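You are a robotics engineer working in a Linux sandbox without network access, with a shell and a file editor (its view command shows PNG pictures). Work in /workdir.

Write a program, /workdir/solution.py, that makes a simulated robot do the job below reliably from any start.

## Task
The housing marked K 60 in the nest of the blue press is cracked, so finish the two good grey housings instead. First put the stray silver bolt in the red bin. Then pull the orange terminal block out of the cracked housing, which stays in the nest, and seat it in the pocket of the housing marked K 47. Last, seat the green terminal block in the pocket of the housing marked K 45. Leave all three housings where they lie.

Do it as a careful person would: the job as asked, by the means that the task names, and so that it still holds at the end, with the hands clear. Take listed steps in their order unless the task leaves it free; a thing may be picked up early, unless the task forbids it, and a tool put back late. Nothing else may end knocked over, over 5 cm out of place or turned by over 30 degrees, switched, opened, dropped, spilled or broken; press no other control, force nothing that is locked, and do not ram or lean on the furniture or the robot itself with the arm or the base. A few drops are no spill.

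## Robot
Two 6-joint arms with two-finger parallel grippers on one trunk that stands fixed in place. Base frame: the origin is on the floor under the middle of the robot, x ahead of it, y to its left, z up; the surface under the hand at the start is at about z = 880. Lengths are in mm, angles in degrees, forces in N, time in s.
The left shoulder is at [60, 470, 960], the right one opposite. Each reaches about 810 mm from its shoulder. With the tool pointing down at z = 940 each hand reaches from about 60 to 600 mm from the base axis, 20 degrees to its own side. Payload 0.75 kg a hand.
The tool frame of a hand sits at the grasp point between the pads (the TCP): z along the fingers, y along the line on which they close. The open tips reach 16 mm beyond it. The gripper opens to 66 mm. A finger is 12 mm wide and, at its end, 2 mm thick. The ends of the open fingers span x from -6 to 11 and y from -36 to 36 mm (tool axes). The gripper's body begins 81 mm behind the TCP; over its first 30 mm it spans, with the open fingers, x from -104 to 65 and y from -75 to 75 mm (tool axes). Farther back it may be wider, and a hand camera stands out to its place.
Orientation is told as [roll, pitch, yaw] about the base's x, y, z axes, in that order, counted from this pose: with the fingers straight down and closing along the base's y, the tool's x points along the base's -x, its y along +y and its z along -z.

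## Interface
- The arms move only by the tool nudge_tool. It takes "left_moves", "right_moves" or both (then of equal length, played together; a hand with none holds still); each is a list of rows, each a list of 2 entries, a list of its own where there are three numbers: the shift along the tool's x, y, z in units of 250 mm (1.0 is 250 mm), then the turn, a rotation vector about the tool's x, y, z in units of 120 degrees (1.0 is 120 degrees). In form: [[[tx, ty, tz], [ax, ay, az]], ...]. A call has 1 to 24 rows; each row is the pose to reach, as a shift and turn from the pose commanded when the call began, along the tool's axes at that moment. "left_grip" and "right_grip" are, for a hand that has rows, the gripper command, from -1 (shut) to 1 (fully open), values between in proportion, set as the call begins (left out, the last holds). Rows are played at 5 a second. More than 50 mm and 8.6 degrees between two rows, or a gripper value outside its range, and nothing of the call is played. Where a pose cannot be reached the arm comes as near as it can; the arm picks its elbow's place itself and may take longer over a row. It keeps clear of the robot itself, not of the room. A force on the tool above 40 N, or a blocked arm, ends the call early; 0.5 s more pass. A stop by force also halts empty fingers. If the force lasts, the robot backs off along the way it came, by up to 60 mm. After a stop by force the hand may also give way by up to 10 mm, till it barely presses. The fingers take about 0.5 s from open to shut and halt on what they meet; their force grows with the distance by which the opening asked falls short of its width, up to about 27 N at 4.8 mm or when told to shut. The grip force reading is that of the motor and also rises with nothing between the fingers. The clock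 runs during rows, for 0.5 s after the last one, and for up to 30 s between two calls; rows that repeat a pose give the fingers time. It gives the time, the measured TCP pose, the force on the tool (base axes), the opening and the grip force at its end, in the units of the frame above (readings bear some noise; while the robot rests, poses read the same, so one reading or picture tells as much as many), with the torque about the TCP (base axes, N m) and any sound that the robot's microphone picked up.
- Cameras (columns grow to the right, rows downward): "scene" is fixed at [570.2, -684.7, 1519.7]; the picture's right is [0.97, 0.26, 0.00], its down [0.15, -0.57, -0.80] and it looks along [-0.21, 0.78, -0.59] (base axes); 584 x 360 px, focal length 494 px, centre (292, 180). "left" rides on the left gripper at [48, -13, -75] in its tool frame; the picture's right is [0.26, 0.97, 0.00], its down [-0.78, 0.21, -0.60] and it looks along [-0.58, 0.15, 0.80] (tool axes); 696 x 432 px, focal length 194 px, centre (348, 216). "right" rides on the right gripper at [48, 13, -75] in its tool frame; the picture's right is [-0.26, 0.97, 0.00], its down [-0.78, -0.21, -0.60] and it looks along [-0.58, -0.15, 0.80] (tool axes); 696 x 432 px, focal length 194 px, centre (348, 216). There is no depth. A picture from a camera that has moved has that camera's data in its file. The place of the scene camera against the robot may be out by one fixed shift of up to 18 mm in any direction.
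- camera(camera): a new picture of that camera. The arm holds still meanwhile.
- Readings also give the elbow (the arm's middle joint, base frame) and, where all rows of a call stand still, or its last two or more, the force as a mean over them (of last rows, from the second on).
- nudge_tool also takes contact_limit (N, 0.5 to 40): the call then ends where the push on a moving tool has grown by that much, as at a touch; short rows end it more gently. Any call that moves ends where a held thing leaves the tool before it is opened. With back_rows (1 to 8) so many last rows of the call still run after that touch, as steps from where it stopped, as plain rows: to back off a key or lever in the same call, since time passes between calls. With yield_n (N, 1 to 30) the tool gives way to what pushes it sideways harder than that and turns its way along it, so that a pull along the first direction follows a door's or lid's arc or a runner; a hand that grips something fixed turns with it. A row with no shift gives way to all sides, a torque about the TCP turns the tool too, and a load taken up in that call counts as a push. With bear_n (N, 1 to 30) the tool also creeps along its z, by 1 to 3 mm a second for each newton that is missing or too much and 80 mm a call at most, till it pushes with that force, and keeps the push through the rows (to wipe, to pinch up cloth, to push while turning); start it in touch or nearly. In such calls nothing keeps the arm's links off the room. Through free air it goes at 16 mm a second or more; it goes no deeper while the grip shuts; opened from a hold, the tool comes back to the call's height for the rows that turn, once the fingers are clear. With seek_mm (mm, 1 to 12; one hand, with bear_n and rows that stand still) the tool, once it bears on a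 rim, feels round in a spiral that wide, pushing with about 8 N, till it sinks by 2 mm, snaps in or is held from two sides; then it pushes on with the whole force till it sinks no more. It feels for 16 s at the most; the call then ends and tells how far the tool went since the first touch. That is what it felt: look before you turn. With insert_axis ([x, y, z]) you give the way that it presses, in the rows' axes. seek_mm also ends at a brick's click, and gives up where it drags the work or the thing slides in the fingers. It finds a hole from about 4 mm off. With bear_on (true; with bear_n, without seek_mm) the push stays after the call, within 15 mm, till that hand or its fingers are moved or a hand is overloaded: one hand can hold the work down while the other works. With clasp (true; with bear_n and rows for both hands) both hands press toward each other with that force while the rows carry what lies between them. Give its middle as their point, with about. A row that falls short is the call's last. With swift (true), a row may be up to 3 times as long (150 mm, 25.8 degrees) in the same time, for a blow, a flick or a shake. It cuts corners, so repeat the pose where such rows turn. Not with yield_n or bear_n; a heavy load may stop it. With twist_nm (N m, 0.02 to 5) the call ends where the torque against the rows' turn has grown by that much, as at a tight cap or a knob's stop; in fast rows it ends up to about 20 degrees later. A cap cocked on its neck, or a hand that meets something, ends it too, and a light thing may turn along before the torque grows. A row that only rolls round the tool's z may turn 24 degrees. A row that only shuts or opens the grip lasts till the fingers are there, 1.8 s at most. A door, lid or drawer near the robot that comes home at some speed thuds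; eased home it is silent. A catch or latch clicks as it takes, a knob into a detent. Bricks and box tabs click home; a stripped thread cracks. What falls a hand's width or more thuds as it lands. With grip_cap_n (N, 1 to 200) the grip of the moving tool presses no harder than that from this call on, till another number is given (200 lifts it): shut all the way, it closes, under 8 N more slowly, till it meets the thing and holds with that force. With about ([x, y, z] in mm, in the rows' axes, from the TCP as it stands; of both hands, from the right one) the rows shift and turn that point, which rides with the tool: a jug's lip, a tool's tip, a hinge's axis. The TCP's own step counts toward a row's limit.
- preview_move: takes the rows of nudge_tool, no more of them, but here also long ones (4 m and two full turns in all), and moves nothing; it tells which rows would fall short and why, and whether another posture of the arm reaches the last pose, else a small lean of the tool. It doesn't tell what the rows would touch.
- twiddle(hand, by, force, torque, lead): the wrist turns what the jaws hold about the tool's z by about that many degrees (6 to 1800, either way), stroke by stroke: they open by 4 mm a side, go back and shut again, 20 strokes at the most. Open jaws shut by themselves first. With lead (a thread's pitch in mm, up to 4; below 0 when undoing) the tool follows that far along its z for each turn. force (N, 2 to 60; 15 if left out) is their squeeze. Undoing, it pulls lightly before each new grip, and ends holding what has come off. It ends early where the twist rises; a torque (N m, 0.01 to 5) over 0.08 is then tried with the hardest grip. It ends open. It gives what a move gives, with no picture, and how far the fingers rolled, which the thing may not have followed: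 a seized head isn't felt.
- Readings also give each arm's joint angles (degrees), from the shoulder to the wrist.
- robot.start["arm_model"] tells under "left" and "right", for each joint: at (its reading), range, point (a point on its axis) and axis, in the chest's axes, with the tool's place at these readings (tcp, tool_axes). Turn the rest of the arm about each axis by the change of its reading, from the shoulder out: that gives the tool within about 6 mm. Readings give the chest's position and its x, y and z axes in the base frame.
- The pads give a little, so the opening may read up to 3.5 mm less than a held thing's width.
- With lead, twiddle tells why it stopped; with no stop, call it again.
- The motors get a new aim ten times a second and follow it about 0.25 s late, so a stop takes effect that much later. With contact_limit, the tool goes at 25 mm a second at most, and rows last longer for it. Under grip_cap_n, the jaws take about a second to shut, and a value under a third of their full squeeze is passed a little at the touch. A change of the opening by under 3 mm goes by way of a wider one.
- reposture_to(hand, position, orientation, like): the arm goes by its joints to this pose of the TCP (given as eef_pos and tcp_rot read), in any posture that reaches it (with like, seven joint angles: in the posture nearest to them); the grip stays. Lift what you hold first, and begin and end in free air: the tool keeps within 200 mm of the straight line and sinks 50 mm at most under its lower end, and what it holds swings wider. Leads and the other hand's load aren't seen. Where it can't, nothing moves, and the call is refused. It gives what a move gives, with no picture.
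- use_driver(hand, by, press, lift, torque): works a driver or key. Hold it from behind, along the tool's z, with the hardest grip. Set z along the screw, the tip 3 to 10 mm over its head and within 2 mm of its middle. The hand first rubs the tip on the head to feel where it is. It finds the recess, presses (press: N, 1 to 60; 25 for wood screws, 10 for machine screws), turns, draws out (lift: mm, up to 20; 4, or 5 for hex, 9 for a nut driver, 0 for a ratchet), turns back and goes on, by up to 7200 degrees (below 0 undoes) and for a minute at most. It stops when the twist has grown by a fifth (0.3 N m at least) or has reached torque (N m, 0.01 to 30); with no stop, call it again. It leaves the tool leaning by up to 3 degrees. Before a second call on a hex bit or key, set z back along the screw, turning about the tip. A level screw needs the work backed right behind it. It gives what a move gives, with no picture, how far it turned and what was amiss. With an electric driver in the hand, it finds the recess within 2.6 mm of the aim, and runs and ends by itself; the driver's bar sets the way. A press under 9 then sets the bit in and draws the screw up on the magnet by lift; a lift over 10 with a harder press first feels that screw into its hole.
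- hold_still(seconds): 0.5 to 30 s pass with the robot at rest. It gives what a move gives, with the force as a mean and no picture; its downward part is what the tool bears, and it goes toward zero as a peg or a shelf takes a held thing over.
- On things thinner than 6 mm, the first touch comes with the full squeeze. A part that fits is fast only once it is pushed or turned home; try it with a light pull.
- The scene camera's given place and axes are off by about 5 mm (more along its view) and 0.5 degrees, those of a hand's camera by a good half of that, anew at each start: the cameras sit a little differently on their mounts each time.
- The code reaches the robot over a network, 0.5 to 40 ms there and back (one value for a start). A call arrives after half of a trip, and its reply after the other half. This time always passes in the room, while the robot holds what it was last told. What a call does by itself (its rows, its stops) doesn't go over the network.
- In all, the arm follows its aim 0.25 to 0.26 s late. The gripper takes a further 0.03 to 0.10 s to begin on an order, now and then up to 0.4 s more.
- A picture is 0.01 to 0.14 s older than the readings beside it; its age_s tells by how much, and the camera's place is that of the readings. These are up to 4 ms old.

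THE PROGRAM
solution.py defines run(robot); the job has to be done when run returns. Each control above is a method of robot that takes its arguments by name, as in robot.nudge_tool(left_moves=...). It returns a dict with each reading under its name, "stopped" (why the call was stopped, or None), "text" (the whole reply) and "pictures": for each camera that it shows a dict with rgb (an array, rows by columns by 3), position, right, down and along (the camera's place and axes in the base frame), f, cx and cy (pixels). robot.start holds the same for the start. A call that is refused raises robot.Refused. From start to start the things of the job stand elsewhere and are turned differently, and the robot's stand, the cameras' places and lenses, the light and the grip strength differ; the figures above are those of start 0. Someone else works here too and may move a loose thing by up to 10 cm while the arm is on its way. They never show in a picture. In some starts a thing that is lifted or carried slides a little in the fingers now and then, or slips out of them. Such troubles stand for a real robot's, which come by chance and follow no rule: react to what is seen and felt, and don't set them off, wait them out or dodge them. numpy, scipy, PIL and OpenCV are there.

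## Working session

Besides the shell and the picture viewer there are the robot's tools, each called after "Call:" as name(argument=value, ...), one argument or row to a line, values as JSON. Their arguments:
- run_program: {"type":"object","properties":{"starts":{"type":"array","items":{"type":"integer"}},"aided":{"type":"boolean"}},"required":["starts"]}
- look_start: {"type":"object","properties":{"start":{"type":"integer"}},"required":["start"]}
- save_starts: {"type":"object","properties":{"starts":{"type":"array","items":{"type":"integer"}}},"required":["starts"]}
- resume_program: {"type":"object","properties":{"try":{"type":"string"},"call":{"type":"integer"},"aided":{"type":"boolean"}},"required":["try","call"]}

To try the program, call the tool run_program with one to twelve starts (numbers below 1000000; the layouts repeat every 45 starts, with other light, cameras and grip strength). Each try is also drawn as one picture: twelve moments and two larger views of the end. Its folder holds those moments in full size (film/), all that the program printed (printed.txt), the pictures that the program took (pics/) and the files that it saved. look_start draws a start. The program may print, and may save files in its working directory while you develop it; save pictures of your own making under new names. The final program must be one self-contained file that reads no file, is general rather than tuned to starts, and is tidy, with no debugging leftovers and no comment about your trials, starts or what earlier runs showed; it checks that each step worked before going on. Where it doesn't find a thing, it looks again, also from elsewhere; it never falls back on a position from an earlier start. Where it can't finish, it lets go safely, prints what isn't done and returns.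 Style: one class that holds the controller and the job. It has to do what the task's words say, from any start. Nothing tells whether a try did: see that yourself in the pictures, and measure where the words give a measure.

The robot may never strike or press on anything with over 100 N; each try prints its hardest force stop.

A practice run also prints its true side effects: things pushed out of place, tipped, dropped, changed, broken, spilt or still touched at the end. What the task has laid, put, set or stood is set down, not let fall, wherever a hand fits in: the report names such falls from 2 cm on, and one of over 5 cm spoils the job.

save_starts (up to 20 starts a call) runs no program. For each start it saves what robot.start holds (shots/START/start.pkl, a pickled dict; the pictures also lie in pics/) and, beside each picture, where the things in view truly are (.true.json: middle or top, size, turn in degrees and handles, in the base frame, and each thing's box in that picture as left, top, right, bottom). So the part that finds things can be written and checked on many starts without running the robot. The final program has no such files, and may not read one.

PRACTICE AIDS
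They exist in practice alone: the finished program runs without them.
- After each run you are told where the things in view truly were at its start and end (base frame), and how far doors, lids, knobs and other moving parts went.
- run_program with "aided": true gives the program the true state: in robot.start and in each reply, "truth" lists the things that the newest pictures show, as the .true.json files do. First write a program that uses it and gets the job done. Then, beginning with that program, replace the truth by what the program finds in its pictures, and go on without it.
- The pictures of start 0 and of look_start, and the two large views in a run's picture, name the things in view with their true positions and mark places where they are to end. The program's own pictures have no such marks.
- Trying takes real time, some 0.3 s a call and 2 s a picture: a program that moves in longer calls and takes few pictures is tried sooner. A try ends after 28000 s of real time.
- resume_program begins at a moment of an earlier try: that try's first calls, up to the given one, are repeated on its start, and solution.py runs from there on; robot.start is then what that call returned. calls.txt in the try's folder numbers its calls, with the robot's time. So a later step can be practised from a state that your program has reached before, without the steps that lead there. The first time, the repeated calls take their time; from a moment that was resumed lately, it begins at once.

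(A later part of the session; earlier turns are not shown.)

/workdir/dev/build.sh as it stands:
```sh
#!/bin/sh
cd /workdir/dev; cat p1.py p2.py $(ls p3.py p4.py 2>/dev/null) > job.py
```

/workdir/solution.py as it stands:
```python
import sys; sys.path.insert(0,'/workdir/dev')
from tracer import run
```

```bash
cd /workdir; sed -n 1,500p dev/job.py
```

```text
"""Finish two switch housings: bolt into the bin, orange block into K 47, green block into K 45.

Poses are 4 x 4 matrices, lengths are in mm and angles in degrees. The arms' own readings are
only good to a centimetre, so every grasp and insertion is steered by the hand's camera, which
fits edge models of the parts to its pictures.
"""
from contextlib import suppress
from functools import lru_cache
from itertools import product
from types import SimpleNamespace

import cv2
import numpy as np
from scipy.optimize import minimize
from scipy.spatial.transform import Rotation

HANDS = ("left", "right")
BENCH = 880.0
UP = np.array([0.0, 0.0, 1.0])


# ---------------------------------------------------------------------------------- geometry

def spin(vector):
    """The rotation matrix for a rotation vector, or for each of a stack."""
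    matrices = Rotation.from_rotvec(np.reshape(vector, (-1, 3)), degrees=True).as_matrix()
    return matrices.reshape(np.shape(vector) + (3,))


def turn_of(matrix):
    return Rotation.from_matrix(matrix).as_rotvec(degrees=True)


def pose(place=(0, 0, 0), axes=np.eye(3)):
    """A pose, or a stack of poses where a stack of places or of axes is given."""
    result = np.zeros(np.broadcast_shapes(np.shape(place)[:-1], np.shape(axes)[:-2]) + (4, 4))
    result[..., :3, :3], result[..., :3, 3], result[..., 3, 3] = axes, place, 1
    return result


def level(x, y, z, yaw=0.0):
    """The pose of a thing that lies flat."""
    return pose((x, y, z), spin((0, 0, yaw)))


def inverse(frame):
    return np.linalg.inv(frame)


def apply(frame, points):
    """Points moved by a pose, or by each of a stack of poses."""
    place = frame[:3, 3] if frame.ndim == 2 else frame[..., None, :3, 3]
    return np.asarray(points, float) @ np.swapaxes(frame[..., :3, :3], -1, -2) + place


def shifted(frame, by):
    return pose(by) @ frame


def raised(frame, by):
    return shifted(frame, by * UP)


def nudged(frame, twist):
    """The frame shifted by twist[:3] and turned about its own origin by twist[3:]."""
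    return pose(frame[..., :3, 3] + twist[..., :3], spin(twist[..., 3:]) @ frame[..., :3, :3])


def twist_between(start, end):
    return np.r_[end[:3, 3] - start[:3, 3], turn_of(end[:3, :3] @ start[:3, :3].T)]


def gap_between(start, end):
    """Distance and angle between two poses."""
    twist = twist_between(start, end)
    return np.linalg.norm(twist[:3]), np.linalg.norm(twist[3:])


def level_gap(start, end):
    return np.linalg.norm((end - start)[:2, 3])


def line_between(start, end, step, turn=8.0):
    """Poses from just after start up to end, at most step mm and turn degrees apart."""
    distance, angle = gap_between(start, end)
    count = max(1, int(np.ceil(max(distance / step, angle / turn))))
    return nudged(start, np.outer(np.arange(1, count + 1) / count, twist_between(start, end)))


def yaw_of(frame):
    return np.degrees(np.arctan2(frame[1, 0], frame[0, 0]))


def angle_between(a, b):
    return np.degrees(np.arctan2(np.linalg.norm(np.cross(a, b)), np.dot(a, b)))


def squared(frame, direction):
    """The frame turned so that its nearest axis lies along a direction."""
    axis = max([*frame[:3, :3].T, *-frame[:3, :3].T], key=lambda axis: axis @ direction)
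    turn = unit(np.cross(axis, direction)) * angle_between(axis, direction)
    return nudged(frame, np.r_[0, 0, 0, turn])


def unit(vectors):
    vectors = np.asarray(vectors, float)
    return vectors / np.maximum(np.linalg.norm(vectors, axis=-1, keepdims=True), 1e-9)


def combinations(*choices):
    """All ways to take one of each list of choices, as one array for each list."""
    return np.array(list(product(*choices)), float).T


def corners(low, high):
    return np.array(list(product(*zip(low, high))), float)


def solids_at(frame, boxes):
    """The corners of each of some boxes, which are given by two corners in a frame."""
    return [apply(frame, corners(*box)) for box in boxes]


# ------------------------------------------------------------------------ shapes of the parts
#
# Housing: origin in the middle of the pocket's rim, x toward the label, y along the cable channel.
# Block: origin in its middle, z toward the screws; it fits when its axes are the housing's.
# Bolt: origin in the middle of its thread, x along it.
# Bin: origin in the middle of its underside.
# Press, test fixture and bench: in the frame of the housing that lies in the press's nest.

RIM_HEIGHT, NEST_RIM_HEIGHT, POCKET_DEPTH, LABEL_HEIGHT = 20.0, 50.0, 12.0, 4.3
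POCKET = [(-19.5, 14.5), (-19.5, -14.5), (19.5, -14.5), (19.5, 7.93), (12.93, 14.5)]
HOUSING_OUTLINE = [(-32, 51), (-32, -12), (-17, -27), (76, -27), (76, 51)]
HOUSING_HOLES = [(-25.85, 17.0), (-25.85, -3.0), (12.0, -20.8)]
HOUSING_BODY = [((x, y, -20), (77, 52, 0)) for x, y in ((-32, -14), (-26, -21), (-19, -28))]
HOUSING_BOXES = HOUSING_BODY + [((24, -24, 0), (74, 48, 4.3)), ((-16, 32, 0), (16, 42, 4))]
LETTER_K = [[(33.65, 5.9), (33.65, -5.4)], [(36.0, 0.1), (41.3, 5.9)], [(36.9, 0.5), (41.7, -5.4)]]
DIGITS = {"4": [[(54.45, 5.9), (54.45, -5.4)], [(48.3, -2.3), (56.7, -2.3)],
                [(49.0, -1.7), (54.0, 5.9)]],
          "5": [[(65, 5.1), (59.5, 5.1), (59.2, 0.5), (62, 1.5), (64.5, 0), (65, -2), (64, -4.2),
                 (61.7, -4.9), (59.3, -4), (58.6, -2.8)]],
          "7": [[(58.3, 5.1), (65, 5.1), (62.3, 0), (61, -5.4)]]}

BLOCK_HALF = np.array([18.5, 13.3, 12.9])
BLOCK_OUTLINE = [(-18.5, -13.25), (18.5, -13.25), (18.5, 7.05), (12.2, 13.35), (-18.5, 13.35)]
BLOCK_CORNERS = np.array([(x, y, z) for x, y in BLOCK_OUTLINE for z in (-12.9, 12.9)])
TERMINALS = (-12, -4, 4, 12)
SEATED = level(0, 0, BLOCK_HALF[2] - POCKET_DEPTH)
RESTING_AXES = spin([(0, 0, 0), (90, 0, 0), (-90, 0, 0), (0, 90, 0), (0, -90, 0), (180, 0, 0)])

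BOLT_LENGTH = 58.0
BOLT_BOX = ((-30, -7, -7), (30, 7, 7))
BIN_HEIGHT, BIN_FLOOR = 80.0, 3.0
BIN_BOX = ((-95, -95, 0), (95, 95, 80))
BIN_SHADOW = ((-95, -95, -999), (95, 95, 999))
BIN_BOXES = [((-95, -95, 0), (-91, 95, 80)), ((91, -95, 0), (95, 95, 80)),
             ((-95, -95, 0), (95, -91, 80)), ((-95, 91, 0), (95, 95, 80)),
             ((-95, -95, 0), (95, 95, 3))]

PRESS_BLUE = [((-60, -56, -50), (108, 182, -28)), ((20, 2, 122), (78, 162, 198))]
PRESS_BOXES = PRESS_BLUE + [
    ((-45, -40, -28), (89, 64, -12)),      # nest
    ((35, 12, 50), (63, 40, 240)),         # ram
    ((27, 110, -28), (71, 154, 220)),      # column
    ((-8, 30, 150), (20, 72, 240)),        # lever's hub
    ((-10, -26, 240), (18, 42, 380)),      # lever
    ((205, -60, -50), (600, 160, -36)),    # test fixture's plate
    ((225, -42, -36), (600, 160, 150))]    # test fixture
BENCH_TOP = ((-363, -428, -50), (900, 400, -30))
BENCH_SHADOW = ((-363, -428, -999), (900, 400, 999))

NEST = "K 60"
HOUSINGS = ("K 47", "K 45")
SOLIDS = {"bin": BIN_BOXES, "bolt": [BOLT_BOX], "press": PRESS_BOXES,
          **dict.fromkeys((NEST, *HOUSINGS), HOUSING_BOXES),
          **dict.fromkeys(("orange", "green"), [(-BLOCK_HALF, BLOCK_HALF)])}

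# Kinds of edge samples, by what lies on their left and right: dark and light, any contrast, gold
# and grey, gold and a colour, dark or shiny and a colour. The edges of a coloured solid are its
# outline where only one of their faces shows, and creases where both do.
DARK, ANY, GOLD, CONTACT, SCREW, OUTLINE, CREASE = range(7)
MARKINGS = (DARK, CONTACT, SCREW)


def edge(start, end, count, kind, face=UP, other_face=(0, 0, 0)):
    """Samples along an edge, each with its direction, the normals of its faces and its kind."""
    start, end = np.array(start, float), np.array(end, float)
    return [np.r_[start + (end - start) * (i + 1) / (count + 1), unit(end - start), face,
                  other_face, kind] for i in range(count)]


def edge_line(points, z, spacing, kind):
    return [sample for a, b in zip(points, points[1:]) for sample in
            edge((*a, z), (*b, z), max(1, int(np.linalg.norm(np.subtract(a, b)) / spacing)), kind)]


def edge_ring(x, y, z, radius, kind):
    return [np.r_[x + radius * np.cos(a), y + radius * np.sin(a), z, -np.sin(a), np.cos(a), 0, UP,
                  0, 0, 0, kind] for a in np.linspace(0, 2 * np.pi, 10, endpoint=False)]


def edge_prism(outline, bottom, top, spacing):
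    """The outline edges of an upright prism."""
    outline = np.array(outline, float)
    sides = np.roll(outline, -1, axis=0) - outline
    faces = np.c_[unit(sides)[:, ::-1] * (1, -1), np.zeros(len(sides))]
    samples = []
    for i, (a, b) in enumerate(zip(outline, outline + sides)):
        count = int(np.linalg.norm(b - a) / spacing)
        samples += edge((*a, top), (*b, top), count, OUTLINE, UP, faces[i])
        samples += edge((*a, bottom), (*b, bottom), count, OUTLINE, faces[i], -UP)
        samples += edge((*a, bottom), (*a, top), int((top - bottom) / spacing), OUTLINE,
                        faces[i - 1], faces[i])
    return samples


def housing_edges(cracked):
    samples = edge_line([(-4.5, 14.5)] + POCKET + [(4.5, 14.5)], 0, 2, DARK)
    for near, far in ((14.5, 31), (44, 51)):
        samples += edge_line([(4.5, near), (4.5, far)], 0, 2, DARK)
        samples += edge_line([(-4.5, far), (-4.5, near)], 0, 2, DARK)
    samples += edge_line([(4.5, 32.3), (-4.5, 32.3)], 1.9, 2.5, DARK)
    samples += edge_line([(-4.5, 41.9), (4.5, 41.9)], 1.9, 2.5, DARK)
    for x, y in HOUSING_HOLES:
        samples += edge_ring(x, y, 0, 3.4, DARK)
    for x in TERMINALS:
        strip = [(x - 1.2, -9.75), (x + 1.2, -9.75), (x + 1.2, 9.75), (x - 1.2, 9.75)]
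        samples += edge_line(strip + strip[:1], -11.45, 3.8, GOLD)
    for line in ([(-32, 47), (-32, -12), (-17, -27), (70, -27)], [(70, 51), (6, 51)],
                 [(-6, 51), (-28, 51)]):
        samples += edge_line(line, 0, 3.5, ANY)
    label = [(29.1, -17.95), (29.1, 7.95), (69.05, 7.95), (69.05, -17.95)]
    samples += edge_line(label + label[:1], LABEL_HEIGHT, 3, DARK)
    for a, b in map(np.array, LETTER_K + ([] if cracked else DIGITS["4"][:2])):
        side = unit(b - a)[::-1] * (0.95, -0.95)
        samples += edge_line([a + side, b + side], LABEL_HEIGHT, 2.5, DARK)
        samples += edge_line([b - side, a - side], LABEL_HEIGHT, 2.5, DARK)
    return np.array(samples)


def block_edges():
    top = BLOCK_HALF[2]
    samples = [s for s in edge_prism(BLOCK_OUTLINE, -top, top, 2.5)
               if s[1] > -5.7 or s[2] < top - 2.5]
    samples += edge((-18.5, -13, top - 3), (18.5, -13, top - 3), 6, OUTLINE, UP, (0, -1, 0))
    for x in TERMINALS:
        samples += edge_ring(x, 3.27, top, 3.08, SCREW)
        samples += edge_line([(x + 3, -5.67), (x - 3, -5.67)], top, 2, DARK)
        wire_hole = [(x - 2.4, 8.3), (x - 2.4, 2.6), (x + 2.4, 2.6), (x + 2.4, 8.3)]
        for (xa, za), (xb, zb) in zip(wire_hole, wire_hole[1:]):
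            samples += edge((xa, -13.1, za), (xb, -13.1, zb), 2, DARK, (0, -1, -0.3))
        contact = [(x - 2.25, -10.5), (x + 2.25, -10.5), (x + 2.25, 10.5), (x - 2.25, 10.5)]
        for a, b, count in zip(contact, contact[1:] + contact[:1], (1, 5, 1, 5)):
            samples += edge((*a, -top), (*b, -top), count, CONTACT, -UP)
    return np.array(samples)


def finger_edges(opening):
    samples = []
    for side in (1, -1):
        for a, b, count in (((-18.2, 4.17, -34), (-1.58, 0, 15.85), 16),
                            ((-1.58, 0, 15.85), (8.0, 0, 15.85), 4),
                            ((8.0, 1.41, 15.85), (16.7, 16.92, -24), 16)):
            ends = (np.array([a, b]) + (0, opening / 2, 0)) * (1, side, 1)
            samples += edge(*ends[::-side], count, DARK, (1, 0, 0))
    return np.array(samples)


def nest_edges():
    """The edges of the housing in the nest that its block cannot hide, with those of its sides."""
    samples = [s for s in housing_edges(cracked=True) if abs(s[0]) > 21 or s[1] < -16]
    for start, end in (((25, -23, 4), (72, -23, 4)), ((25, -23, 0), (72, -23, 0)),
                       ((-17, -27, -11.5), (68, -27, -11.5))):
        samples += edge(start, end, 12, ANY, (0, -1, 0))
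    return np.array(samples)


HOUSING_EDGES, NEST_EDGES, BLOCK_EDGES = housing_edges(cracked=False), nest_edges(), block_edges()
SEATED_EDGES = BLOCK_EDGES[BLOCK_EDGES[:, 2] > 1] + np.eye(13)[2] * SEATED[2, 3]
BIN_EDGES = np.array(edge_prism([(-91, -95), (91, -95), (95, -91), (95, 91), (91, 95), (-91, 95),
                                 (-95, 91), (-95, -91)], 0, BIN_HEIGHT, 5))

# A finger's cross sections: z, the span in x, and the span in y beyond half the opening.
FINGER = np.array([(16, -2, 8, 0, 2), (-24, -15, 20, 3, 17), (-45, -21, 27, 4, 23),
                   (-58, -22, 34, 4, 25), (-72, -20, 24, 2, 25)], float)


# ------------------------------------------------------------------------------------ vision

# For each colour: hue from, hue to and least saturation, and its direction in RGB.
COLOURS = {"red": (-14, 7, 0.38), "orange": (8, 23, 0.42), "gold": (23, 95, 0.35),
           "green": (95, 165, 0.26), "blue": (205, 232, 0.26)}
TINTS = {"red": (1, -0.5, -0.5), "orange": (1, -0.2, -0.8), "green": (-0.5, 1, -0.5)}


def hsv_of(rgb):
    return cv2.cvtColor(cv2.GaussianBlur(rgb, (0, 0), 0.6), cv2.COLOR_RGB2HSV)


def make_view(picture, camera):
    """A picture, balanced so that the bench (not the floor) is grey, with its camera's pose."""
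    rgb = picture["rgb"].astype(np.float32)
    pixels = rgb[::4, ::4].reshape(-1, 3)
    peak = pixels.max(axis=1)
    grey = pixels[(np.ptp(pixels, axis=1) < 0.2 * peak) & (peak > 100) & (peak < 252)]
    if len(grey) > 100:
        coolness = grey[:, 2] / grey[:, 0]
        rgb *= 185 / np.median(grey[coolness > np.percentile(coolness, 80) - 0.09], axis=0)
    return SimpleNamespace(rgb=rgb, hsv=hsv_of(rgb), camera=camera, f=picture["f"],
                           centre=np.array([picture["cx"], picture["cy"]]) - 0.5,
                           blind=np.zeros(rgb.shape[:2], bool))


def camera_pose(picture):
    axes = np.stack([picture["right"], picture["down"], picture["along"]], axis=1)
    return pose(picture["position"], Rotation.from_matrix(axes).as_matrix())


def project(view, points):
    local = apply(inverse(view.camera), points)
    return view.f * local[..., :2] / np.maximum(local[..., 2:], 3.0) + view.centre


def on_plane(view, pixel, z):
    """Where a pixel's ray meets the level plane z; far away for a ray that does not sink."""
    ray = view.camera[:3, :3] @ np.r_[(pixel - view.centre) / view.f, 1]
    return view.camera[:3, 3] + ray * (z - view.camera[2, 3]) / min(ray[2], -1e-3)


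def in_sight(view, pixels, margin=3):
    height, width = view.blind.shape
    u, v = np.round(pixels[..., 0]).astype(int), np.round(pixels[..., 1]).astype(int)
    inside = (u >= margin) & (u < width - margin) & (v >= margin) & (v < height - margin)
    return inside & ~view.blind[np.clip(v, 0, height - 1), np.clip(u, 0, width - 1)]


def sample(image, pixels, interpolation=cv2.INTER_LINEAR):
    pixels = np.clip(pixels, -10, 4000).astype(np.float32)
    return cv2.remap(image, pixels[..., 0], pixels[..., 1], interpolation,
                     borderMode=cv2.BORDER_REPLICATE)


def square(size):
    return np.ones((size, size), np.uint8)


def grown(mask, by):
    return cv2.dilate(np.uint8(mask), square(2 * by + 1)) > 0


def silhouette(view, solids, grow=0):
    """The pixels covered by convex solids, each given by its corners."""
    mask = np.zeros(view.blind.shape, np.uint8)
    for points in solids:
        depth = apply(inverse(view.camera), points)[:, 2] - 3.0
        ahead = depth > 0
        if ahead.any():
            cuts = [a + (b - a) * da / (da - db) for a, da in zip(points[ahead], depth[ahead])
                    for b, db in zip(points[~ahead], depth[~ahead])]
            pixels = project(view, np.vstack([points[ahead]] + cuts))
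            cv2.fillConvexPoly(mask, cv2.convexHull(np.int32(np.round(pixels * 4))), 1, shift=2)
    return grown(mask, grow)


def hiding(view, mask):
    """The same view, blind to the pixels of a mask."""
    return SimpleNamespace(**{**vars(view), "blind": mask})


def finger_solids(tool, opening):
    sections = [[corners((x0, opening / 2 + y0, z), (x1, opening / 2 + y1, z))[::2] * (1, side, 1)
                 for z, x0, x1, y0, y1 in FINGER] for side in (1, -1)]
    return [apply(tool, np.vstack(pair)) for finger in sections for pair in zip(finger, finger[1:])]


def colour_mask(view, colour):
    low, high, saturation = COLOURS[colour]
    return (((view.hsv[..., 0] - low) % 360 < high - low) & (view.hsv[..., 1] > saturation)
            & (view.hsv[..., 1] * view.hsv[..., 2] > 13))


def without_red(view, colour, by_bin):
    """The same view with the bin turned grey, and its red glow taken off a block of a colour."""
    red, green, blue = cv2.split(view.rgb)
    glowing = by_bin & (grown(colour_mask(view, "red"), 1) | (red < 110))
    own_red = blue + 4.3 * np.maximum(green - blue - 1, 0) if colour == "orange" else blue
    rgb = cv2.merge([np.where(glowing, np.minimum(red, own_red), red), green, blue])
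    hsv = view.hsv if colour == "orange" else hsv_of(rgb)
    return SimpleNamespace(**{**vars(view), "rgb": rgb, "hsv": hsv})


def coloured(view):
    """The pixels of all larger things that are not grey."""
    return grown(cv2.morphologyEx(np.uint8(view.hsv[..., 1] > 0.24), cv2.MORPH_OPEN, square(9)), 2)


def colour_blobs(view, colour, z, with_contacts=False):
    """Patches of a colour, largest first, with their place and width if they lie at height z."""
    mask = colour_mask(view, colour)
    if with_contacts:
        mask |= grown(mask, 5) & colour_mask(view, "gold")
    mask = cv2.morphologyEx(np.uint8(mask & ~view.blind), cv2.MORPH_CLOSE, square(3))
    mask = cv2.morphologyEx(mask, cv2.MORPH_OPEN, square(3))
    _, labels, stats, middles = cv2.connectedComponentsWithStats(mask)
    blobs = []
    for i in 1 + np.argsort(-stats[1:, cv2.CC_STAT_AREA])[:12]:
        area = stats[i, cv2.CC_STAT_AREA]
        place = on_plane(view, middles[i], z)
        local = apply(inverse(view.camera), place)
        if area >= 16 and local[2] > 0:
            width = np.sqrt(area * unit(local)[2]) * local[2] / view.f
            blobs.append(SimpleNamespace(mask=labels == i, place=place, width=width))
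    return blobs


def visible_edges(view, frame, edges):
    """The edge samples that face the camera, their pixels and their normals in the picture."""
    toward_eye = apply(inverse(frame), view.camera[:3, 3]) - edges[:, :3]
    facing, other_facing = (np.sum(unit(toward_eye) * edges[:, k:k + 3], axis=1) for k in (6, 9))
    front, crease = facing > 0, np.minimum(facing, other_facing) > 0.2
    edges = np.c_[edges[:, :12], np.where(crease, CREASE, edges[:, 12])]
    shown = np.where(np.isin(edges[:, 12], MARKINGS), facing > 0.2,
                     crease | (front != (other_facing > 0)))
    at_rim = edges[:, :2] - toward_eye[:, :2] * edges[:, 2:3] / np.maximum(toward_eye[:, 2:], 1)
    shown &= (edges[:, 12] != GOLD) | np.all(np.abs(at_rim) < (17.5, 12.5), axis=1)
    pixels = project(view, apply(frame, edges[:, :3]))
    shown &= in_sight(view, pixels)
    edges, pixels = edges[shown], pixels[shown]
    forward = edges[:, 3:6] * np.where(front[shown], 0.1, -0.1)[:, None]
    along = unit(project(view, apply(frame, edges[:, :3] + forward)) - pixels)
    return edges, pixels, along[:, ::-1] * (-1, 1)


def edge_strength(left, right, kind, tint, fine=False):
    """How well the RGB on both sides of edge samples agrees with their kinds."""
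    slope, tint, grey = right - left, np.float32(tint), np.full(3, 1 / 3, np.float32)
    contrast = np.sqrt(np.square(slope) @ grey)
    fading = 130 * (left @ tint / (left @ grey + 40) - right @ tint / (right @ grey + 40))
    gilding = slope @ (np.float32((0.4, 0.5, -0.9)) - tint)
    strengths = {DARK: slope @ grey,
                 GOLD: slope @ np.float32((-1, 0, 0.5)),
                 CONTACT: 1.7 * np.clip(2 * gilding, -contrast, contrast),
                 SCREW: np.maximum(slope @ grey, slope @ tint),
                 OUTLINE: np.minimum(contrast, fading) if fine else fading}
    return np.select([kind == key for key in strengths], list(strengths.values()), contrast)


def slide_onto_edges(view, frames, edges, reach, tint=(0, 0, 0)):
    """Slides rough poses by up to reach mm across the line of sight, and gives the best one."""
    best, best_score = frames[0], 0.0
    for frame in frames:
        shown, pixels, normals = visible_edges(view, frame, edges)
        if len(shown) < 8:
            continue
        per_pixel = max(apply(inverse(view.camera), frame[:3, 3])[2], 30) / view.f
        ticks = np.linspace(-1, 1, 21) * reach / per_pixel
        slides = np.array(list(product(ticks, ticks)))
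        across = normals[:, None] * max(1.2, 0.7 * (ticks[1] - ticks[0]))
        left, right = (sample(view.rgb, pixels[:, None] + slides + k * across) for k in (-1, 1))
        strength = edge_strength(left, right, shown[:, 12:], tint)
        scores = np.sum(strength / (np.abs(strength) + 15), axis=0)
        if scores.max() > best_score:
            best_score = scores.max()
            best = shifted(frame, view.camera[:3, :2] @ slides[scores.argmax()] * per_pixel)
    return best


def find_edges(view, frame, edges, reach, tint):
    """Looks for each visible edge sample within reach pixels of where the pose puts it."""
    edges, pixels, normals = visible_edges(view, frame, edges)
    if len(edges) < 8:
        return None
    step = 0.25 if reach < 5 else 0.75
    offsets = np.arange(-reach - 1, reach + 1.01, step)
    line = pixels[:, None] + normals[:, None] * offsets[:, None]
    along = normals[:, None, ::-1] * (1, -1)
    profile = sum(sample(view.rgb, line + k * along, cv2.INTER_CUBIC) for k in (-1, 0, 1)) / 3
    span = round(0.75 / step)
    left, right, offsets = profile[:, :-2 * span], profile[:, 2 * span:], offsets[span:-span]
    strength = edge_strength(left, right, edges[:, 12:], tint, fine=reach < 2.5)
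    rows = np.arange(len(edges))
    best = 1 + np.argmax((strength * np.exp(-0.5 * (offsets / reach) ** 2))[:, 1:-1], axis=1)
    before, peak, after = (strength[rows, best + k] for k in (-1, 0, 1))
    vertex = np.clip((before - after) / (2 * (before + after) - 4 * peak - 1e-6), -1, 1)
    bleeding_light = 0.19 * np.clip((right - left)[rows, best].mean(axis=1) / 25, -1, 1)
    offset = offsets[best] + step * vertex + bleeding_light
    found = (peak > 4) & (peak >= before) & (peak >= after)
    return SimpleNamespace(points=edges[:, :3], kinds=edges[:, 12], normals=normals,
                           pixels=pixels + normals * offset[:, None],
                           weights=found * np.clip(peak / 25, 0, 1))


def fit_edges(view, frame, edges, reaches, slack, tint=(0, 0, 0), expected=None):
    """Fits a pose to a picture; slack is how far its six freedoms may stray from expected.

    The fit tells the count and the share of the samples that lie on an edge, and how clearly the
    markings show (marks).
    """
    expected = frame if expected is None else expected
```

```bash
cd /workdir; sed -n 500,985p dev/job.py
```

```text
    expected = frame if expected is None else expected
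    stiffness = np.diag(1 / np.square(np.array(slack, float)))
    to_camera = inverse(view.camera)
    for reach in reaches:
        seen = find_edges(view, frame, edges, reach, tint)
        if seen is None:
            return SimpleNamespace(pose=frame, share=0.0, count=0, marks=0.0)
        noise = 0.2 * reach
        for _ in range(4):
            world = apply(frame, seen.points)
            local = apply(to_camera, world)
            depth = np.maximum(local[:, 2:], 3.0)
            misses = np.sum((project(view, world) - seen.pixels) * seen.normals, axis=1)
            inward = -np.sum(seen.normals * local[:, :2] / depth, axis=1)
            by_shift = view.f / depth * np.c_[seen.normals, inward] @ to_camera[:3, :3]
            jacobian = np.c_[by_shift, np.radians(np.cross(world - frame[:3, 3], by_shift))]
            weights = seen.weights / (noise ** 2 + misses ** 2)
            normal = jacobian.T @ (weights[:, None] * jacobian) + stiffness
            pull = jacobian.T @ (weights * misses) + stiffness @ twist_between(expected, frame)
            frame = nudged(frame, -np.linalg.solve(normal, pull))
    marks, telling = np.isin(seen.kinds, MARKINGS), seen.kinds != CREASE
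    good = (seen.weights > 0) & (np.abs(misses) < 0.7) & telling
    return SimpleNamespace(pose=frame, share=good.sum() / max(1, telling.sum()), count=good.sum(),
                           marks=np.sum((good * seen.weights)[marks]) - 0.3 * marks.sum())


def overlap(view, mask, solids):
    drawn = silhouette(view, solids) & ~view.blind
    return np.count_nonzero(drawn & mask) / max(1, np.count_nonzero(drawn | mask))


def match_boxes(view, mask, boxes, guesses):
    """The level pose at which boxes best cover a mask, and how well they do."""
    def misfit(frame):
        return -overlap(view, mask, solids_at(frame, boxes))

    def moved(frame, by):
        return nudged(frame, np.r_[by[:2], 0, 0, 0, by[2]])

    results = []
    for guess in sorted(guesses, key=misfit)[:3]:
        best = minimize(lambda by: misfit(moved(guess, by)), np.zeros(3), method="Nelder-Mead",
                        options={"initial_simplex": np.vstack([np.zeros(3), np.diag([20, 20, 10])]),
                                 "xatol": 1.0, "fatol": 0.002, "maxfev": 120})
        results.append((moved(guess, best.x), -best.fun))
    return max(results, key=lambda result: result[1])


def on_bench(place):
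    return 170 < place[0] < 780 and abs(place[1]) < 600


def search_places(near):
    """Places all over the bench, the nearest first."""
    places = combinations((330, 520), (-330, -160, 0, 160, 330), [BENCH + 15]).T
    return sorted(places, key=lambda place: np.linalg.norm(place - near))


def find_press(view):
    """The pose of the housing in the nest, from the blue press and the orange block it holds."""
    blue = colour_mask(view, "blue") & ~view.blind
    results = []
    for blob in colour_blobs(view, "orange", BENCH + NEST_RIM_HEIGHT + 9):
        if on_bench(blob.place) and 10 < blob.width < 55:
            near = silhouette(view, [blob.place + corners((-190, -190, -60), (190, 190, 200))])
            guesses = [level(*blob.place[:2], BENCH + NEST_RIM_HEIGHT, yaw)
                       for yaw in range(0, 360, 3)]
            scores = [overlap(view, blue & near, solids_at(guess, PRESS_BLUE)) for guess in guesses]
            results.append((guesses[np.argmax(scores)], max(scores)))
    frame, score = max(results, key=lambda result: result[1], default=(None, 0))
    return frame if score > 0.3 else None


def find_bin(view):
    blobs = [b for b in colour_blobs(view, "red", BENCH + 40) if on_bench(b.place) and b.width > 90]
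    if not blobs:
        return None
    guesses = [level(*blobs[0].place[:2], BENCH, yaw) for yaw in range(0, 90, 15)]
    frame, score = match_boxes(view, blobs[0].mask, [BIN_BOX], guesses)
    return fit_bin(view, frame, (20, 20, 0.1, 0.1, 0.1, 10)).pose if score > 0.7 else None


def fit_bin(view, frame, slack):
    first = float(np.clip(25 * view.f / np.linalg.norm(frame[:3, 3] - view.camera[:3, 3]), 14, 40))
    fit = fit_edges(view, frame, BIN_EDGES, (first, 0.7 * first, 8, 5, 3, 3), slack, TINTS["red"])
    red = colour_mask(view, "red") & ~view.blind
    fit.cover = overlap(view, red, solids_at(fit.pose, [BIN_BOX]))
    fit.sure = fit.count >= 15 and fit.cover > max(0.6, 1.25 - fit.share)
    return fit


def top_view(view, frame, low, high, scale):
    """The grey picture of a rectangle in a frame's xy plane, and which parts of it are seen."""
    x, y = np.meshgrid(np.arange(low[0], high[0], scale), np.arange(low[1], high[1], scale))
    pixels = project(view, apply(frame, np.dstack([x, y, 0 * x])))
    return sample(view.rgb, pixels).min(axis=2), in_sight(view, pixels)


def draw_strokes(canvas, strokes, origin, scale, width, shade):
    for stroke in strokes:
        points = np.round((np.array(stroke) - origin) / scale).astype(np.int32)
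        cv2.polylines(canvas, [points], False, shade, max(1, round(width / scale)))


def slopes(grey, valid):
    """The picture's gradients, with strong ones capped so that shapes count, not contrast."""
    grey = cv2.GaussianBlur(grey, (0, 0), 0.6)
    slope = np.dstack([cv2.Sobel(grey, cv2.CV_32F, 1, 0), cv2.Sobel(grey, cv2.CV_32F, 0, 1)]) / 8
    weight = cv2.erode(valid, square(3)) / (np.linalg.norm(slope, axis=2) + 20)
    return slope * weight[..., None]


@lru_cache
def housing_templates(scale, radius):
    """The slopes in a sketch of a housing's top, centred on the pocket, at each of 48 headings."""
    fine = 0.5
    sketch, mask = np.zeros((2, round(2 * radius / fine), round(2 * radius / fine)), np.float32)
    sketch[:] = 160
    cv2.fillPoly(mask, [np.int32((np.array(HOUSING_OUTLINE) * 0.97 + radius) / fine)], 1)
    draw_strokes(sketch, [[(0, 14), (0, 28)], [(0, 46), (0, 51)]], -radius, fine, 9, 88)
    cv2.fillPoly(sketch, [np.int32((np.array(POCKET) + radius) / fine)], 64)
    draw_strokes(sketch, [[(-6, 0), (6, 0)]], -radius, fine, 17, 83)
    draw_strokes(sketch, [[hole, hole] for hole in HOUSING_HOLES], -radius, fine, 6.8, 70)
    draw_strokes(sketch, LETTER_K + DIGITS["4"], -radius, fine, 1.6, 48)
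    draw_strokes(sketch, DIGITS["5"] + DIGITS["7"], -radius, fine, 1.6, 96)
    draw_strokes(sketch, [[(35, -11), (63, -11)]], -radius, fine, 4, 136)
    sketch = cv2.GaussianBlur(sketch, (0, 0), 1.3 / fine)
    size = round(2 * radius / scale)
    templates = []
    for yaw in np.arange(0, 360, 7.5):
        turn = spin((0, 0, yaw))[:2, :2] * fine / scale
        warp = np.c_[turn, radius / scale - turn @ np.full(2, radius / fine)]
        turned, inside = (cv2.warpAffine(layer, warp, (size, size)) for layer in (sketch, mask))
        templates.append((yaw, slopes(turned, inside), inside))
    return templates


def housing_guesses(view, low, high, count):
    """The likeliest poses of housings whose pockets lie in a rectangle of the bench."""
    scale, radius, z = 2.0, 96.0, BENCH + RIM_HEIGHT
    grey, seen = top_view(hiding(view, view.blind | coloured(view)), level(0, 0, z),
                          np.subtract(low, radius), np.add(high, radius), scale / 2)
    grey, seen = (cv2.resize(np.float32(layer), None, fx=0.5, fy=0.5, interpolation=cv2.INTER_AREA)
                  for layer in (grey, seen))
    seen = np.float32(seen > 0.99)
    slope = slopes(grey, seen)
    energy = np.sum(slope ** 2, axis=2)

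    def total(image, kernel):
        return cv2.matchTemplate(image, kernel, cv2.TM_CCORR)

    templates = housing_templates(scale, radius)
    scores = []
    for _, sketch, inside in templates:
        weight = np.sum(sketch ** 2, axis=2)
        spread = (total(energy, inside) + 6) * np.maximum(total(seen, weight), 0.7 * weight.sum())
        scores.append(total(slope, sketch) / np.sqrt(spread))
    best, heading = np.max(scores, axis=0), np.argmax(scores, axis=0)
    guesses = []
    while len(guesses) < count and best.max() > 0.28:
        row, column = np.unravel_index(best.argmax(), best.shape)
        yaw = templates[heading[row, column]][0]
        guesses.append(level(low[0] + column * scale, low[1] + row * scale, z, yaw))
        cv2.circle(best, (int(column), int(row)), round(12 / scale), 0, -1)
    return guesses


def fit_housing(view, frame, edges=HOUSING_EDGES, tint=(0, 0, 0)):
    """The best fit from a rough pose, which is tried nearer and farther along the line of sight."""
    sight = unit(frame[:3, 3] - view.camera[:3, 3])
    fits = []
    for farther in (0, 9, -9):
        guesses = [nudged(frame, np.r_[farther * sight, 0, 0, yaw]) for yaw in (0, 4, -4)]
        guess = slide_onto_edges(view, guesses, edges, 11, tint)
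        fits.append(fit_edges(view, guess, edges, (4, 3, 3, 2, 2), (10, 10, 10, 3, 3, 5), tint))
    return max(fits, key=lambda fit: fit.marks + fit.count / 3)


def find_housings(view):
    """The poses of the loose housings that a view shows."""
    found = []
    for guess in housing_guesses(view, (220, -520), (700, 480), 8):
        fit = fit_housing(view, guess)
        place = on_plane(view, project(view, fit.pose[:3, 3]), BENCH + RIM_HEIGHT)
        frame = level(*place, yaw_of(fit.pose))
        if fit.marks > 45 and all(gap_between(frame, other)[0] > 40 for other in found):
            found.append(frame)
    return found


def read_label(view, frame):
    """'K 45' or 'K 47' by the last digit on a housing, or None where it cannot be told."""
    low, high, scale = np.array([57.3, -7.0]), np.array([67.5, 7.5]), 0.25
    grey, seen = top_view(view, frame @ level(0, 0, LABEL_HEIGHT), low - 0.75, high + 0.75, scale)
    scores = {}
    for digit in "57":
        sketch = np.ones(np.subtract(grey.shape, 6), np.float32)
        draw_strokes(sketch, DIGITS[digit], low, scale, 1.7, 0)
        sketch = cv2.GaussianBlur(sketch, (0, 0), 2.5)
        scores[digit] = cv2.matchTemplate(grey, sketch, cv2.TM_CCOEFF_NORMED).max()
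    digit = max(scores, key=scores.get)
    clear = seen.mean() > 0.9 and scores[digit] > max(0.55, min(scores.values()) + 0.15)
    return "K 4" + digit if clear else None


def upper_side(block):
    """That one of RESTING_AXES which turns the same side of the block up."""
    return max(RESTING_AXES, key=lambda axes: (block[:3, :3] @ axes.T)[2, 2])


def fit_block(view, colour, frame, slack, expected=None):
    """Fits a block's pose and rates it by edges, markings and colour; upright wins a tie."""
    fit = fit_edges(view, frame, BLOCK_EDGES, (6, 4, 3, 2, 2), slack, TINTS[colour], expected)
    solid = apply(fit.pose, BLOCK_CORNERS)
    near = silhouette(view, [solid], 8) & ~view.blind
    fit.cover = overlap(view, filled(colour_mask(view, colour) & near) & near, [solid])
    fit.score = fit.share + fit.cover + fit.marks / 60 - 0.08 * (fit.pose[2, 2] < 0.7)
    fit.sure = fit.share > 0.55 and fit.cover > 0.75
    return fit


def filled(mask):
    """The convex hull of a mask."""
    result = np.zeros(mask.shape, np.uint8)
    if mask.any():
        cv2.fillConvexPoly(result, cv2.convexHull(cv2.findNonZero(mask.astype(np.uint8))), 1)
    return result > 0


def cropped(view, mask, margin):
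    """The part of a view around a mask, and that part of the mask."""
    x, y, width, height = cv2.boundingRect(mask.astype(np.uint8))
    left, top = max(0, x - margin), max(0, y - margin)
    part = np.s_[top:y + height + margin, left:x + width + margin]
    crop = SimpleNamespace(rgb=view.rgb[part].copy(), hsv=view.hsv[part], blind=view.blind[part],
                           camera=view.camera, f=view.f, centre=view.centre - (left, top))
    return crop, mask[part]


def match_block(view, colour, mask, guesses, slack, count):
    """The best fit to a patch of colour among the count rough poses that best match its outline."""
    view, mask = cropped(view, mask, 45)
    ways = spin(np.outer(np.arange(0, 360, 15), UP))[:, :2, 0]
    pixels = np.argwhere(mask)[:, ::-1]
    outermost = pixels[(pixels @ ways.T).argmax(axis=0)]
    reach = np.sum(outermost * ways, axis=1) + 0.3
    trust = np.where(in_sight(hiding(view, grown(view.blind, 3)), outermost), 1, 0.15)
    solver = np.linalg.pinv(np.c_[ways, np.ones(len(ways))] * trust[:, None]) * trust
    for _ in range(3):
        local = apply(inverse(view.camera), guesses[:, :3, 3])
        misses = reach - (project(view, apply(guesses, BLOCK_CORNERS)) @ ways.T).max(axis=1)
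        change = misses @ solver.T
        slide = change * (1, 1, 0) * local[:, 2:] / view.f
        nearer = np.clip(change[:, 2:] / reach.mean(), -0.06, 0.06)
        guesses = shifted(guesses, (slide - nearer * local) @ view.camera[:3, :3].T)
    likeliest = guesses[np.argsort(np.abs(misses) @ trust)[:count]]
    fits = [fit_block(view, colour, guess, slack) for guess in likeliest]
    fits.sort(key=lambda fit: -fit.score)
    refits = [fit_block(view, colour, fit.pose, slack) for fit in fits[:3]]
    return max(fits[:1] + refits, key=lambda fit: fit.score)


def find_block(view, colour, blob):
    """The best fit of a block to a patch of its colour: flat on any side, or else aslant."""
    flat = spin(np.outer(np.arange(0, 360, 15), UP))[:, None] @ RESTING_AXES
    guesses = pose(blob.place, flat.reshape(-1, 3, 3))
    fit = match_block(view, colour, blob.mask, guesses, (10, 10, 10, 3, 3, 20), 40)
    if fit.sure and fit.share > 0.7 and fit.marks > 8:
        return fit
    guesses = pose(blob.place, Rotation.random(5000, random_state=0).as_matrix())
    aslant = match_block(view, colour, blob.mask, guesses, [15] * 6, 100)
    return aslant if aslant.score > fit.score else fit


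def fit_held_block(view, colour, expected, tool, rim):
    """The best fit of a block that may have slid in the fingers; it is hidden below height rim."""
    solid = apply(expected, BLOCK_CORNERS)
    proud = np.maximum(solid, (-np.inf, -np.inf, rim + 1.5))
    bare = hiding(view, grown(silhouette(view, [solid]) & ~silhouette(view, [proud]), 3))
    steady = fit_block(bare, colour, expected, (2, 2, 2, 0.7, 0.7, 3))
    loose = fit_block(bare, colour, expected, (3, 3, 3, 4, 4, 4))
    loose = fit_block(bare, colour, loose.pose, (3, 3, 3, 4, 4, 4))
    slid = loose.score > steady.score + 0.1 and loose.cover > steady.cover - 0.02
    fit = loose if slid else steady
    near = silhouette(view, [apply(expected, 1.6 * BLOCK_CORNERS)])
    if fit.score < 1.7 and (blobs := colour_blobs(hiding(view, ~near), colour, expected[2, 3])):
        turns = combinations(range(-24, 25, 8), range(-60, 61, 8), range(-24, 25, 8)).T
        guesses = nudged(expected, np.c_[0 * turns, turns @ tool[:3, :3].T])
        turned = match_block(bare, colour, blobs[0].mask, guesses, [8] * 6, 40)
        if turned.marks > 6 and turned.score > fit.score + 0.1:
            return turned
    return fit


def block_place(view, colour):
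    """Roughly where a block of a colour lies on the bench, or None."""
    return next((blob.place for blob in colour_blobs(view, colour, BENCH + 14)
                 if on_bench(blob.place) and 12 < blob.width < 55), None)


def bolt_axes(lies):
    """The directions of bolts. A bolt's lie is x, y, z of its thread's middle, heading and rise."""
    heading, rise = np.radians(lies[..., 3]), np.radians(lies[..., 4])
    flat = np.cos(rise)
    return np.stack([np.cos(heading) * flat, np.sin(heading) * flat, np.sin(rise)], axis=-1)


def bolt_pose(lie):
    return pose(lie[:3], spin((0, 0, lie[3])) @ spin((0, -lie[4], 0)))


def bolt_lie(frame):
    return np.r_[frame[:3, 3], yaw_of(frame), 90 - angle_between(frame[:3, 0], UP)]


def glint(view, lies):
    """How much each lie looks like a thread: a bright, grey, speckled ridge of the right length."""
    axes = bolt_axes(lies)
    across = unit(np.cross(axes, lies[:, :3] - view.camera[:3, 3]))
    steps = np.array(list(product(np.arange(-39, 40, 2), (-4.7, -1, 1, 4.7))), float)
    pixels = project(view, lies[:, None, :3] + steps @ np.stack([axes, across], axis=1))
    channels = np.log(np.array(cv2.split(sample(view.rgb, pixels))) + 30).reshape(3, -1, 10, 4, 4)
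    shade = channels.min(axis=0)
    tinge = (channels.max(axis=0) - shade)[..., 1:3].mean(axis=(2, 3))
    seen = in_sight(view, pixels).reshape(shade.shape)[..., 1:3].all(axis=(2, 3))
    middle, flanks = shade[..., 1:3].mean(axis=(2, 3)), shade[..., ::3].mean(axis=2)
    ridge = np.tanh((middle - 0.7 * flanks.max(axis=2) - 0.3 * flanks.min(axis=2)) / 0.28)
    ridge *= seen * np.clip((0.45 - tinge) / 0.2, 0, 1)
    speckle = np.tanh(np.abs(np.diff(shade[..., 1:3], axis=2)).mean(axis=(2, 3)) / 0.02)
    thread = (ridge * speckle)[:, 2:8]
    beyond = np.maximum(ridge[:, [0, 1, 8, 9]], 0).mean(axis=1)
    return (thread.mean(axis=1) + np.sort(thread, axis=1)[:, 1]) / 2 - 0.55 * beyond


def refine_bolt(views, lie, spread):
    """The lie near a rough one that glints most in all views, and its mean glint."""
    def rating(lies):
        resting = BENCH + 8 + 28 * np.abs(bolt_axes(lies)[:, 2])
        return (np.mean([glint(view, lies) for view in views], axis=0)
                - 0.04 * np.tanh(np.abs(lies[:, 2] - resting) / 10)
                - 0.002 * np.sum(((lies - lie) / spread) ** 2, axis=1))

    chance, best, scatter = np.random.default_rng(0), lie, np.diag(np.square(spread))
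    for _ in range(9):
        lies = chance.multivariate_normal(best, scatter, 250)
        elite = lies[np.argsort(-rating(lies))[:20]]
        best, scatter = elite.mean(axis=0), 1.5 * np.cov(elite.T)
    return best, np.mean([glint(view, best[None])[0] for view in views])


def find_standing_bolt(views, place, reach):
    """The lie near a place that looks most like a bolt on its head, and how its end gleams."""
    radius = np.hypot(*np.mgrid[-8:9, -8:9])
    arc = np.triu(np.float32(np.abs(radius - 7) < 1))
    arc *= arc[::-1]
    low, gleams = place[:2] - reach, []
    for view in views:
        grey, seen = top_view(view, level(0, 0, BENCH + BOLT_LENGTH), low, low + 2 * reach + 0.5, 1)
        shade = np.log(grey + 30)
        around = [cv2.filter2D(shade, -1, np.rot90(arc, k) / arc.sum()) for k in range(4)]
        contrast = cv2.erode(shade, np.uint8(radius < 3.1)) - np.sort(around, axis=0)[2]
        gleams.append(contrast * cv2.erode(np.uint8(seen), np.uint8(radius < 5)))
    gleam = np.min(gleams, axis=0)
    row, column = np.unravel_index(gleam.argmax(), gleam.shape)
    return np.r_[low + (column, row), BENCH + BOLT_LENGTH - 25, 0, 90], np.tanh(gleam.max() / 0.22)


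def find_bolt(views, housings):
    """The lie outside the housings that looks most like the bolt in all views, and its glint."""
    guesses = []
    for view in views:
        shade = np.log(cv2.GaussianBlur(view.rgb.min(axis=2), (0, 0), 1.2) + 30)
        bright = cv2.morphologyEx(shade, cv2.MORPH_TOPHAT, square(13)) * ~view.blind
        peaks = np.argwhere((bright > 0.1) & (bright == cv2.dilate(bright, square(5))))
        lies = np.array([np.r_[place, heading, rise] for pixel in peaks[:, ::-1]
                         for rise, height in ((0, 8), (25, 20))
                         for place in [on_plane(view, pixel, BENCH + height)]
                         if on_bench(place) and np.linalg.norm(place - view.camera[:3, 3]) < 330
                         for heading in range(0, 360 if rise else 180, 12)])[:30000]
        scores = glint(view, lies) if len(lies) else []
        for _ in range(min(3, len(lies))):
            guesses.append(refine_bolt([view], lies[scores.argmax()], (8, 8, 0.1, 6, 0.1))[0])
            scores[np.linalg.norm(lies[:, :2] - guesses[-1][:2], axis=1) < 25] = -1
    results = [refine_bolt(views, guess, (6, 6, 8, 10, 20)) for guess in guesses]
    results = [(lie, shine) for lie, shine in results
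               if all(distance_from(lie[:3], frame, HOUSING_BODY) > 2.5 for frame in housings)]
    return max(results, key=lambda result: result[1], default=(None, 0.0))


# -------------------------------------------------------------------------------------- arms

UPPER_ARM, FOREARM, HAND_LENGTH = 305.85, 300.0, 199.7
FINGERS_DOWN = np.diag([-1.0, 1.0, -1.0])
TIP_CORNERS = np.array([(-2.0, 0.0, 16.0), (8.0, 0.0, 16.0)])
FINGERTIP = TIP_CORNERS.mean(axis=0)
FULL_OPENING = 66.0
# Joints: waist, shoulder (from upright), elbow, forearm roll, wrist bend, wrist roll.
JOINTS_LOW = np.array([-110, -60, 17, -150, 18, -168])
JOINTS_HIGH = np.array([110, 79, 150, 150, 118, 168])
# With a straighter elbow, the arm reads its own friction as a large force and may stop for it.
STRETCHED, EASY_REACH = 36.0, 576.0
# How far friction keeps each joint from its aim after it has turned up or down, and what the
# arm's weight adds to that at the shoulder for each mm of reach.
JOINT_PLAY = np.array([[-0.2, -0.68, -0.45, -0.15, -0.2, -0.12], [0.2, 0.68, 0.5, 0.15, 0.3, 0.12]])
SHOULDER_SAG = np.array([0.0025, 0.0045])
# How far the joints may truly be from their readings.
OFFSET_SPREAD = np.array([1.0, 1.2, 1.8, 2.5, 2.5, 2.5])


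def about(axis, angles):
    return spin(np.multiply.outer(angles, np.eye(3)["xyz".index(axis)]))


def arm_tool(shoulder, joints):
    """The tool's pose for a posture, or for each of a stack."""
    waist, lean, bend, roll, flex, twist = np.moveaxis(np.asarray(joints, float), -1, 0)
    forearm = about("z", waist) @ about("y", lean + bend)
    axes = forearm @ about("z", roll) @ about("y", flex) @ about("z", twist)
    elbow = shoulder + UPPER_ARM * (about("z", waist) @ about("y", lean))[..., 2]
    wrist = elbow + FOREARM * forearm[..., 2]
    return pose(wrist + HAND_LENGTH * axes[..., 2], axes)


def arm_joints(shoulder, tool):
    """The joints for a pose or a stack of poses, with the elbow up and the wrist bent forward."""
    x, y, z = np.moveaxis(tool[..., :3, 3] - HAND_LENGTH * tool[..., :3, 2] - shoulder, -1, 0)
    stretch = (x * x + y * y + z * z - UPPER_ARM ** 2 - FOREARM ** 2) / (2 * UPPER_ARM * FOREARM)
    bend = np.arccos(np.clip(stretch, -1, 1))
    forearm_share = np.arctan2(FOREARM * np.sin(bend), UPPER_ARM + FOREARM * np.cos(bend))
    lean = np.arctan2(np.hypot(x, y), z) - forearm_share
    waist, lean, bend = np.degrees([np.arctan2(y, x), lean, bend])
    hand = about("y", -lean - bend) @ about("z", -waist) @ tool[..., :3, :3]
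    wrist = np.degrees([np.arctan2(hand[..., 1, 2], hand[..., 0, 2]),
                        np.arccos(np.clip(hand[..., 2, 2], -1, 1)),
                        np.arctan2(hand[..., 2, 1], -hand[..., 2, 0])])
    return np.stack([waist, lean, bend, *wrist], axis=-1)


def joint_lag(joints, play, way):
    """How far joints rest from their aims; way is 1 for those that turned up last, -1 for down."""
    lean, bend = np.radians([joints[..., 1:2], joints[..., 2:3]])
    reach = (UPPER_ARM * np.sin(lean) + FOREARM * np.sin(lean + bend)) * np.eye(6)[1]
    rising, falling = (friction + sag * reach for friction, sag in zip(play, SHOULDER_SAG))
    return (rising + falling) / 2 + way * (rising - falling) / 2


def joint_room(joints):
    return np.minimum(joints - JOINTS_LOW, JOINTS_HIGH - joints).min(axis=-1)


def stretch_costs(joints):
    return (np.maximum(STRETCHED - joints[..., 2], 0) / 9) ** 2


def swing_between(shoulder, start, end):
    """Poses between two others, as the joints turn evenly and the height changes evenly."""
    first, last = arm_joints(shoulder, np.array([start, end]))
    count = 2 + int(np.abs((last - first) * (3, 3, 2, 1.2, 1.2, 1.2)).max() / 8)
    tools = arm_tool(shoulder, np.linspace(first, last, count))
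    tools[:, 2, 3] = np.linspace(start[2, 3], end[2, 3], count)
    return tools[1:-1]


def lattice(low, high, spacing):
    """Points on the edges of a box."""
    ticks = [np.linspace(a, b, 1 + int(np.ceil((b - a) / spacing))) for a, b in zip(low, high)]
    points = np.array(list(product(*ticks)))
    return points[np.sum((points == low) | (points == high), axis=1) >= 2]


def hand_points(hand, opening):
    """Points on the fingers, the gripper, the cameras and the line of sight, in tool axes."""
    sections = [[np.interp(z, FINGER[::-1, 0], column[::-1]) for column in FINGER.T]
                for z in range(16, -73, -8)]
    finger = np.array([(x, opening / 2 + y, z) for z, x0, x1, y0, y1 in sections
                       for x, y in ((x0, y0), (x0, y1), ((x0 + x1) / 2, y1), (x1, y1), (x1, y0))])
    side = 1 if hand == "right" else -1
    return np.vstack([finger, finger * (1, -1, 1), lattice((-22, -75, -112), (22, 75, -81), 16),
                      lattice((45, 5, -94), (65, 25, -74), 10) * (1, side, 1),
                      lattice((-108, -23, -140), (-60, 23, -92), 24),
                      lattice((-30, -30, -215), (30, 30, -125), 30),
                      np.linspace((16, 4 * side, -25), (48, 13 * side, -75), 7)])


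def box_distance(points, low, high):
    """How far points are from a box; negative inside it."""
```

```bash
cd /workdir; sh dev/build.sh; cmp dev/job.py dev/job_v8.py; cp dev/job.py solution.py; python -c "import ast;ast.parse(open('solution.py').read())"; grep -n "open(\|truth\|pickle\|sys\.\|os\.\|print(" solution.py; awk 'length>100' solution.py | wc -l
```

```text
2014:                print("Setback:", setback)
2039:        print("Not done: " + "; ".join(undone) if undone else "The job is done.")
0
```

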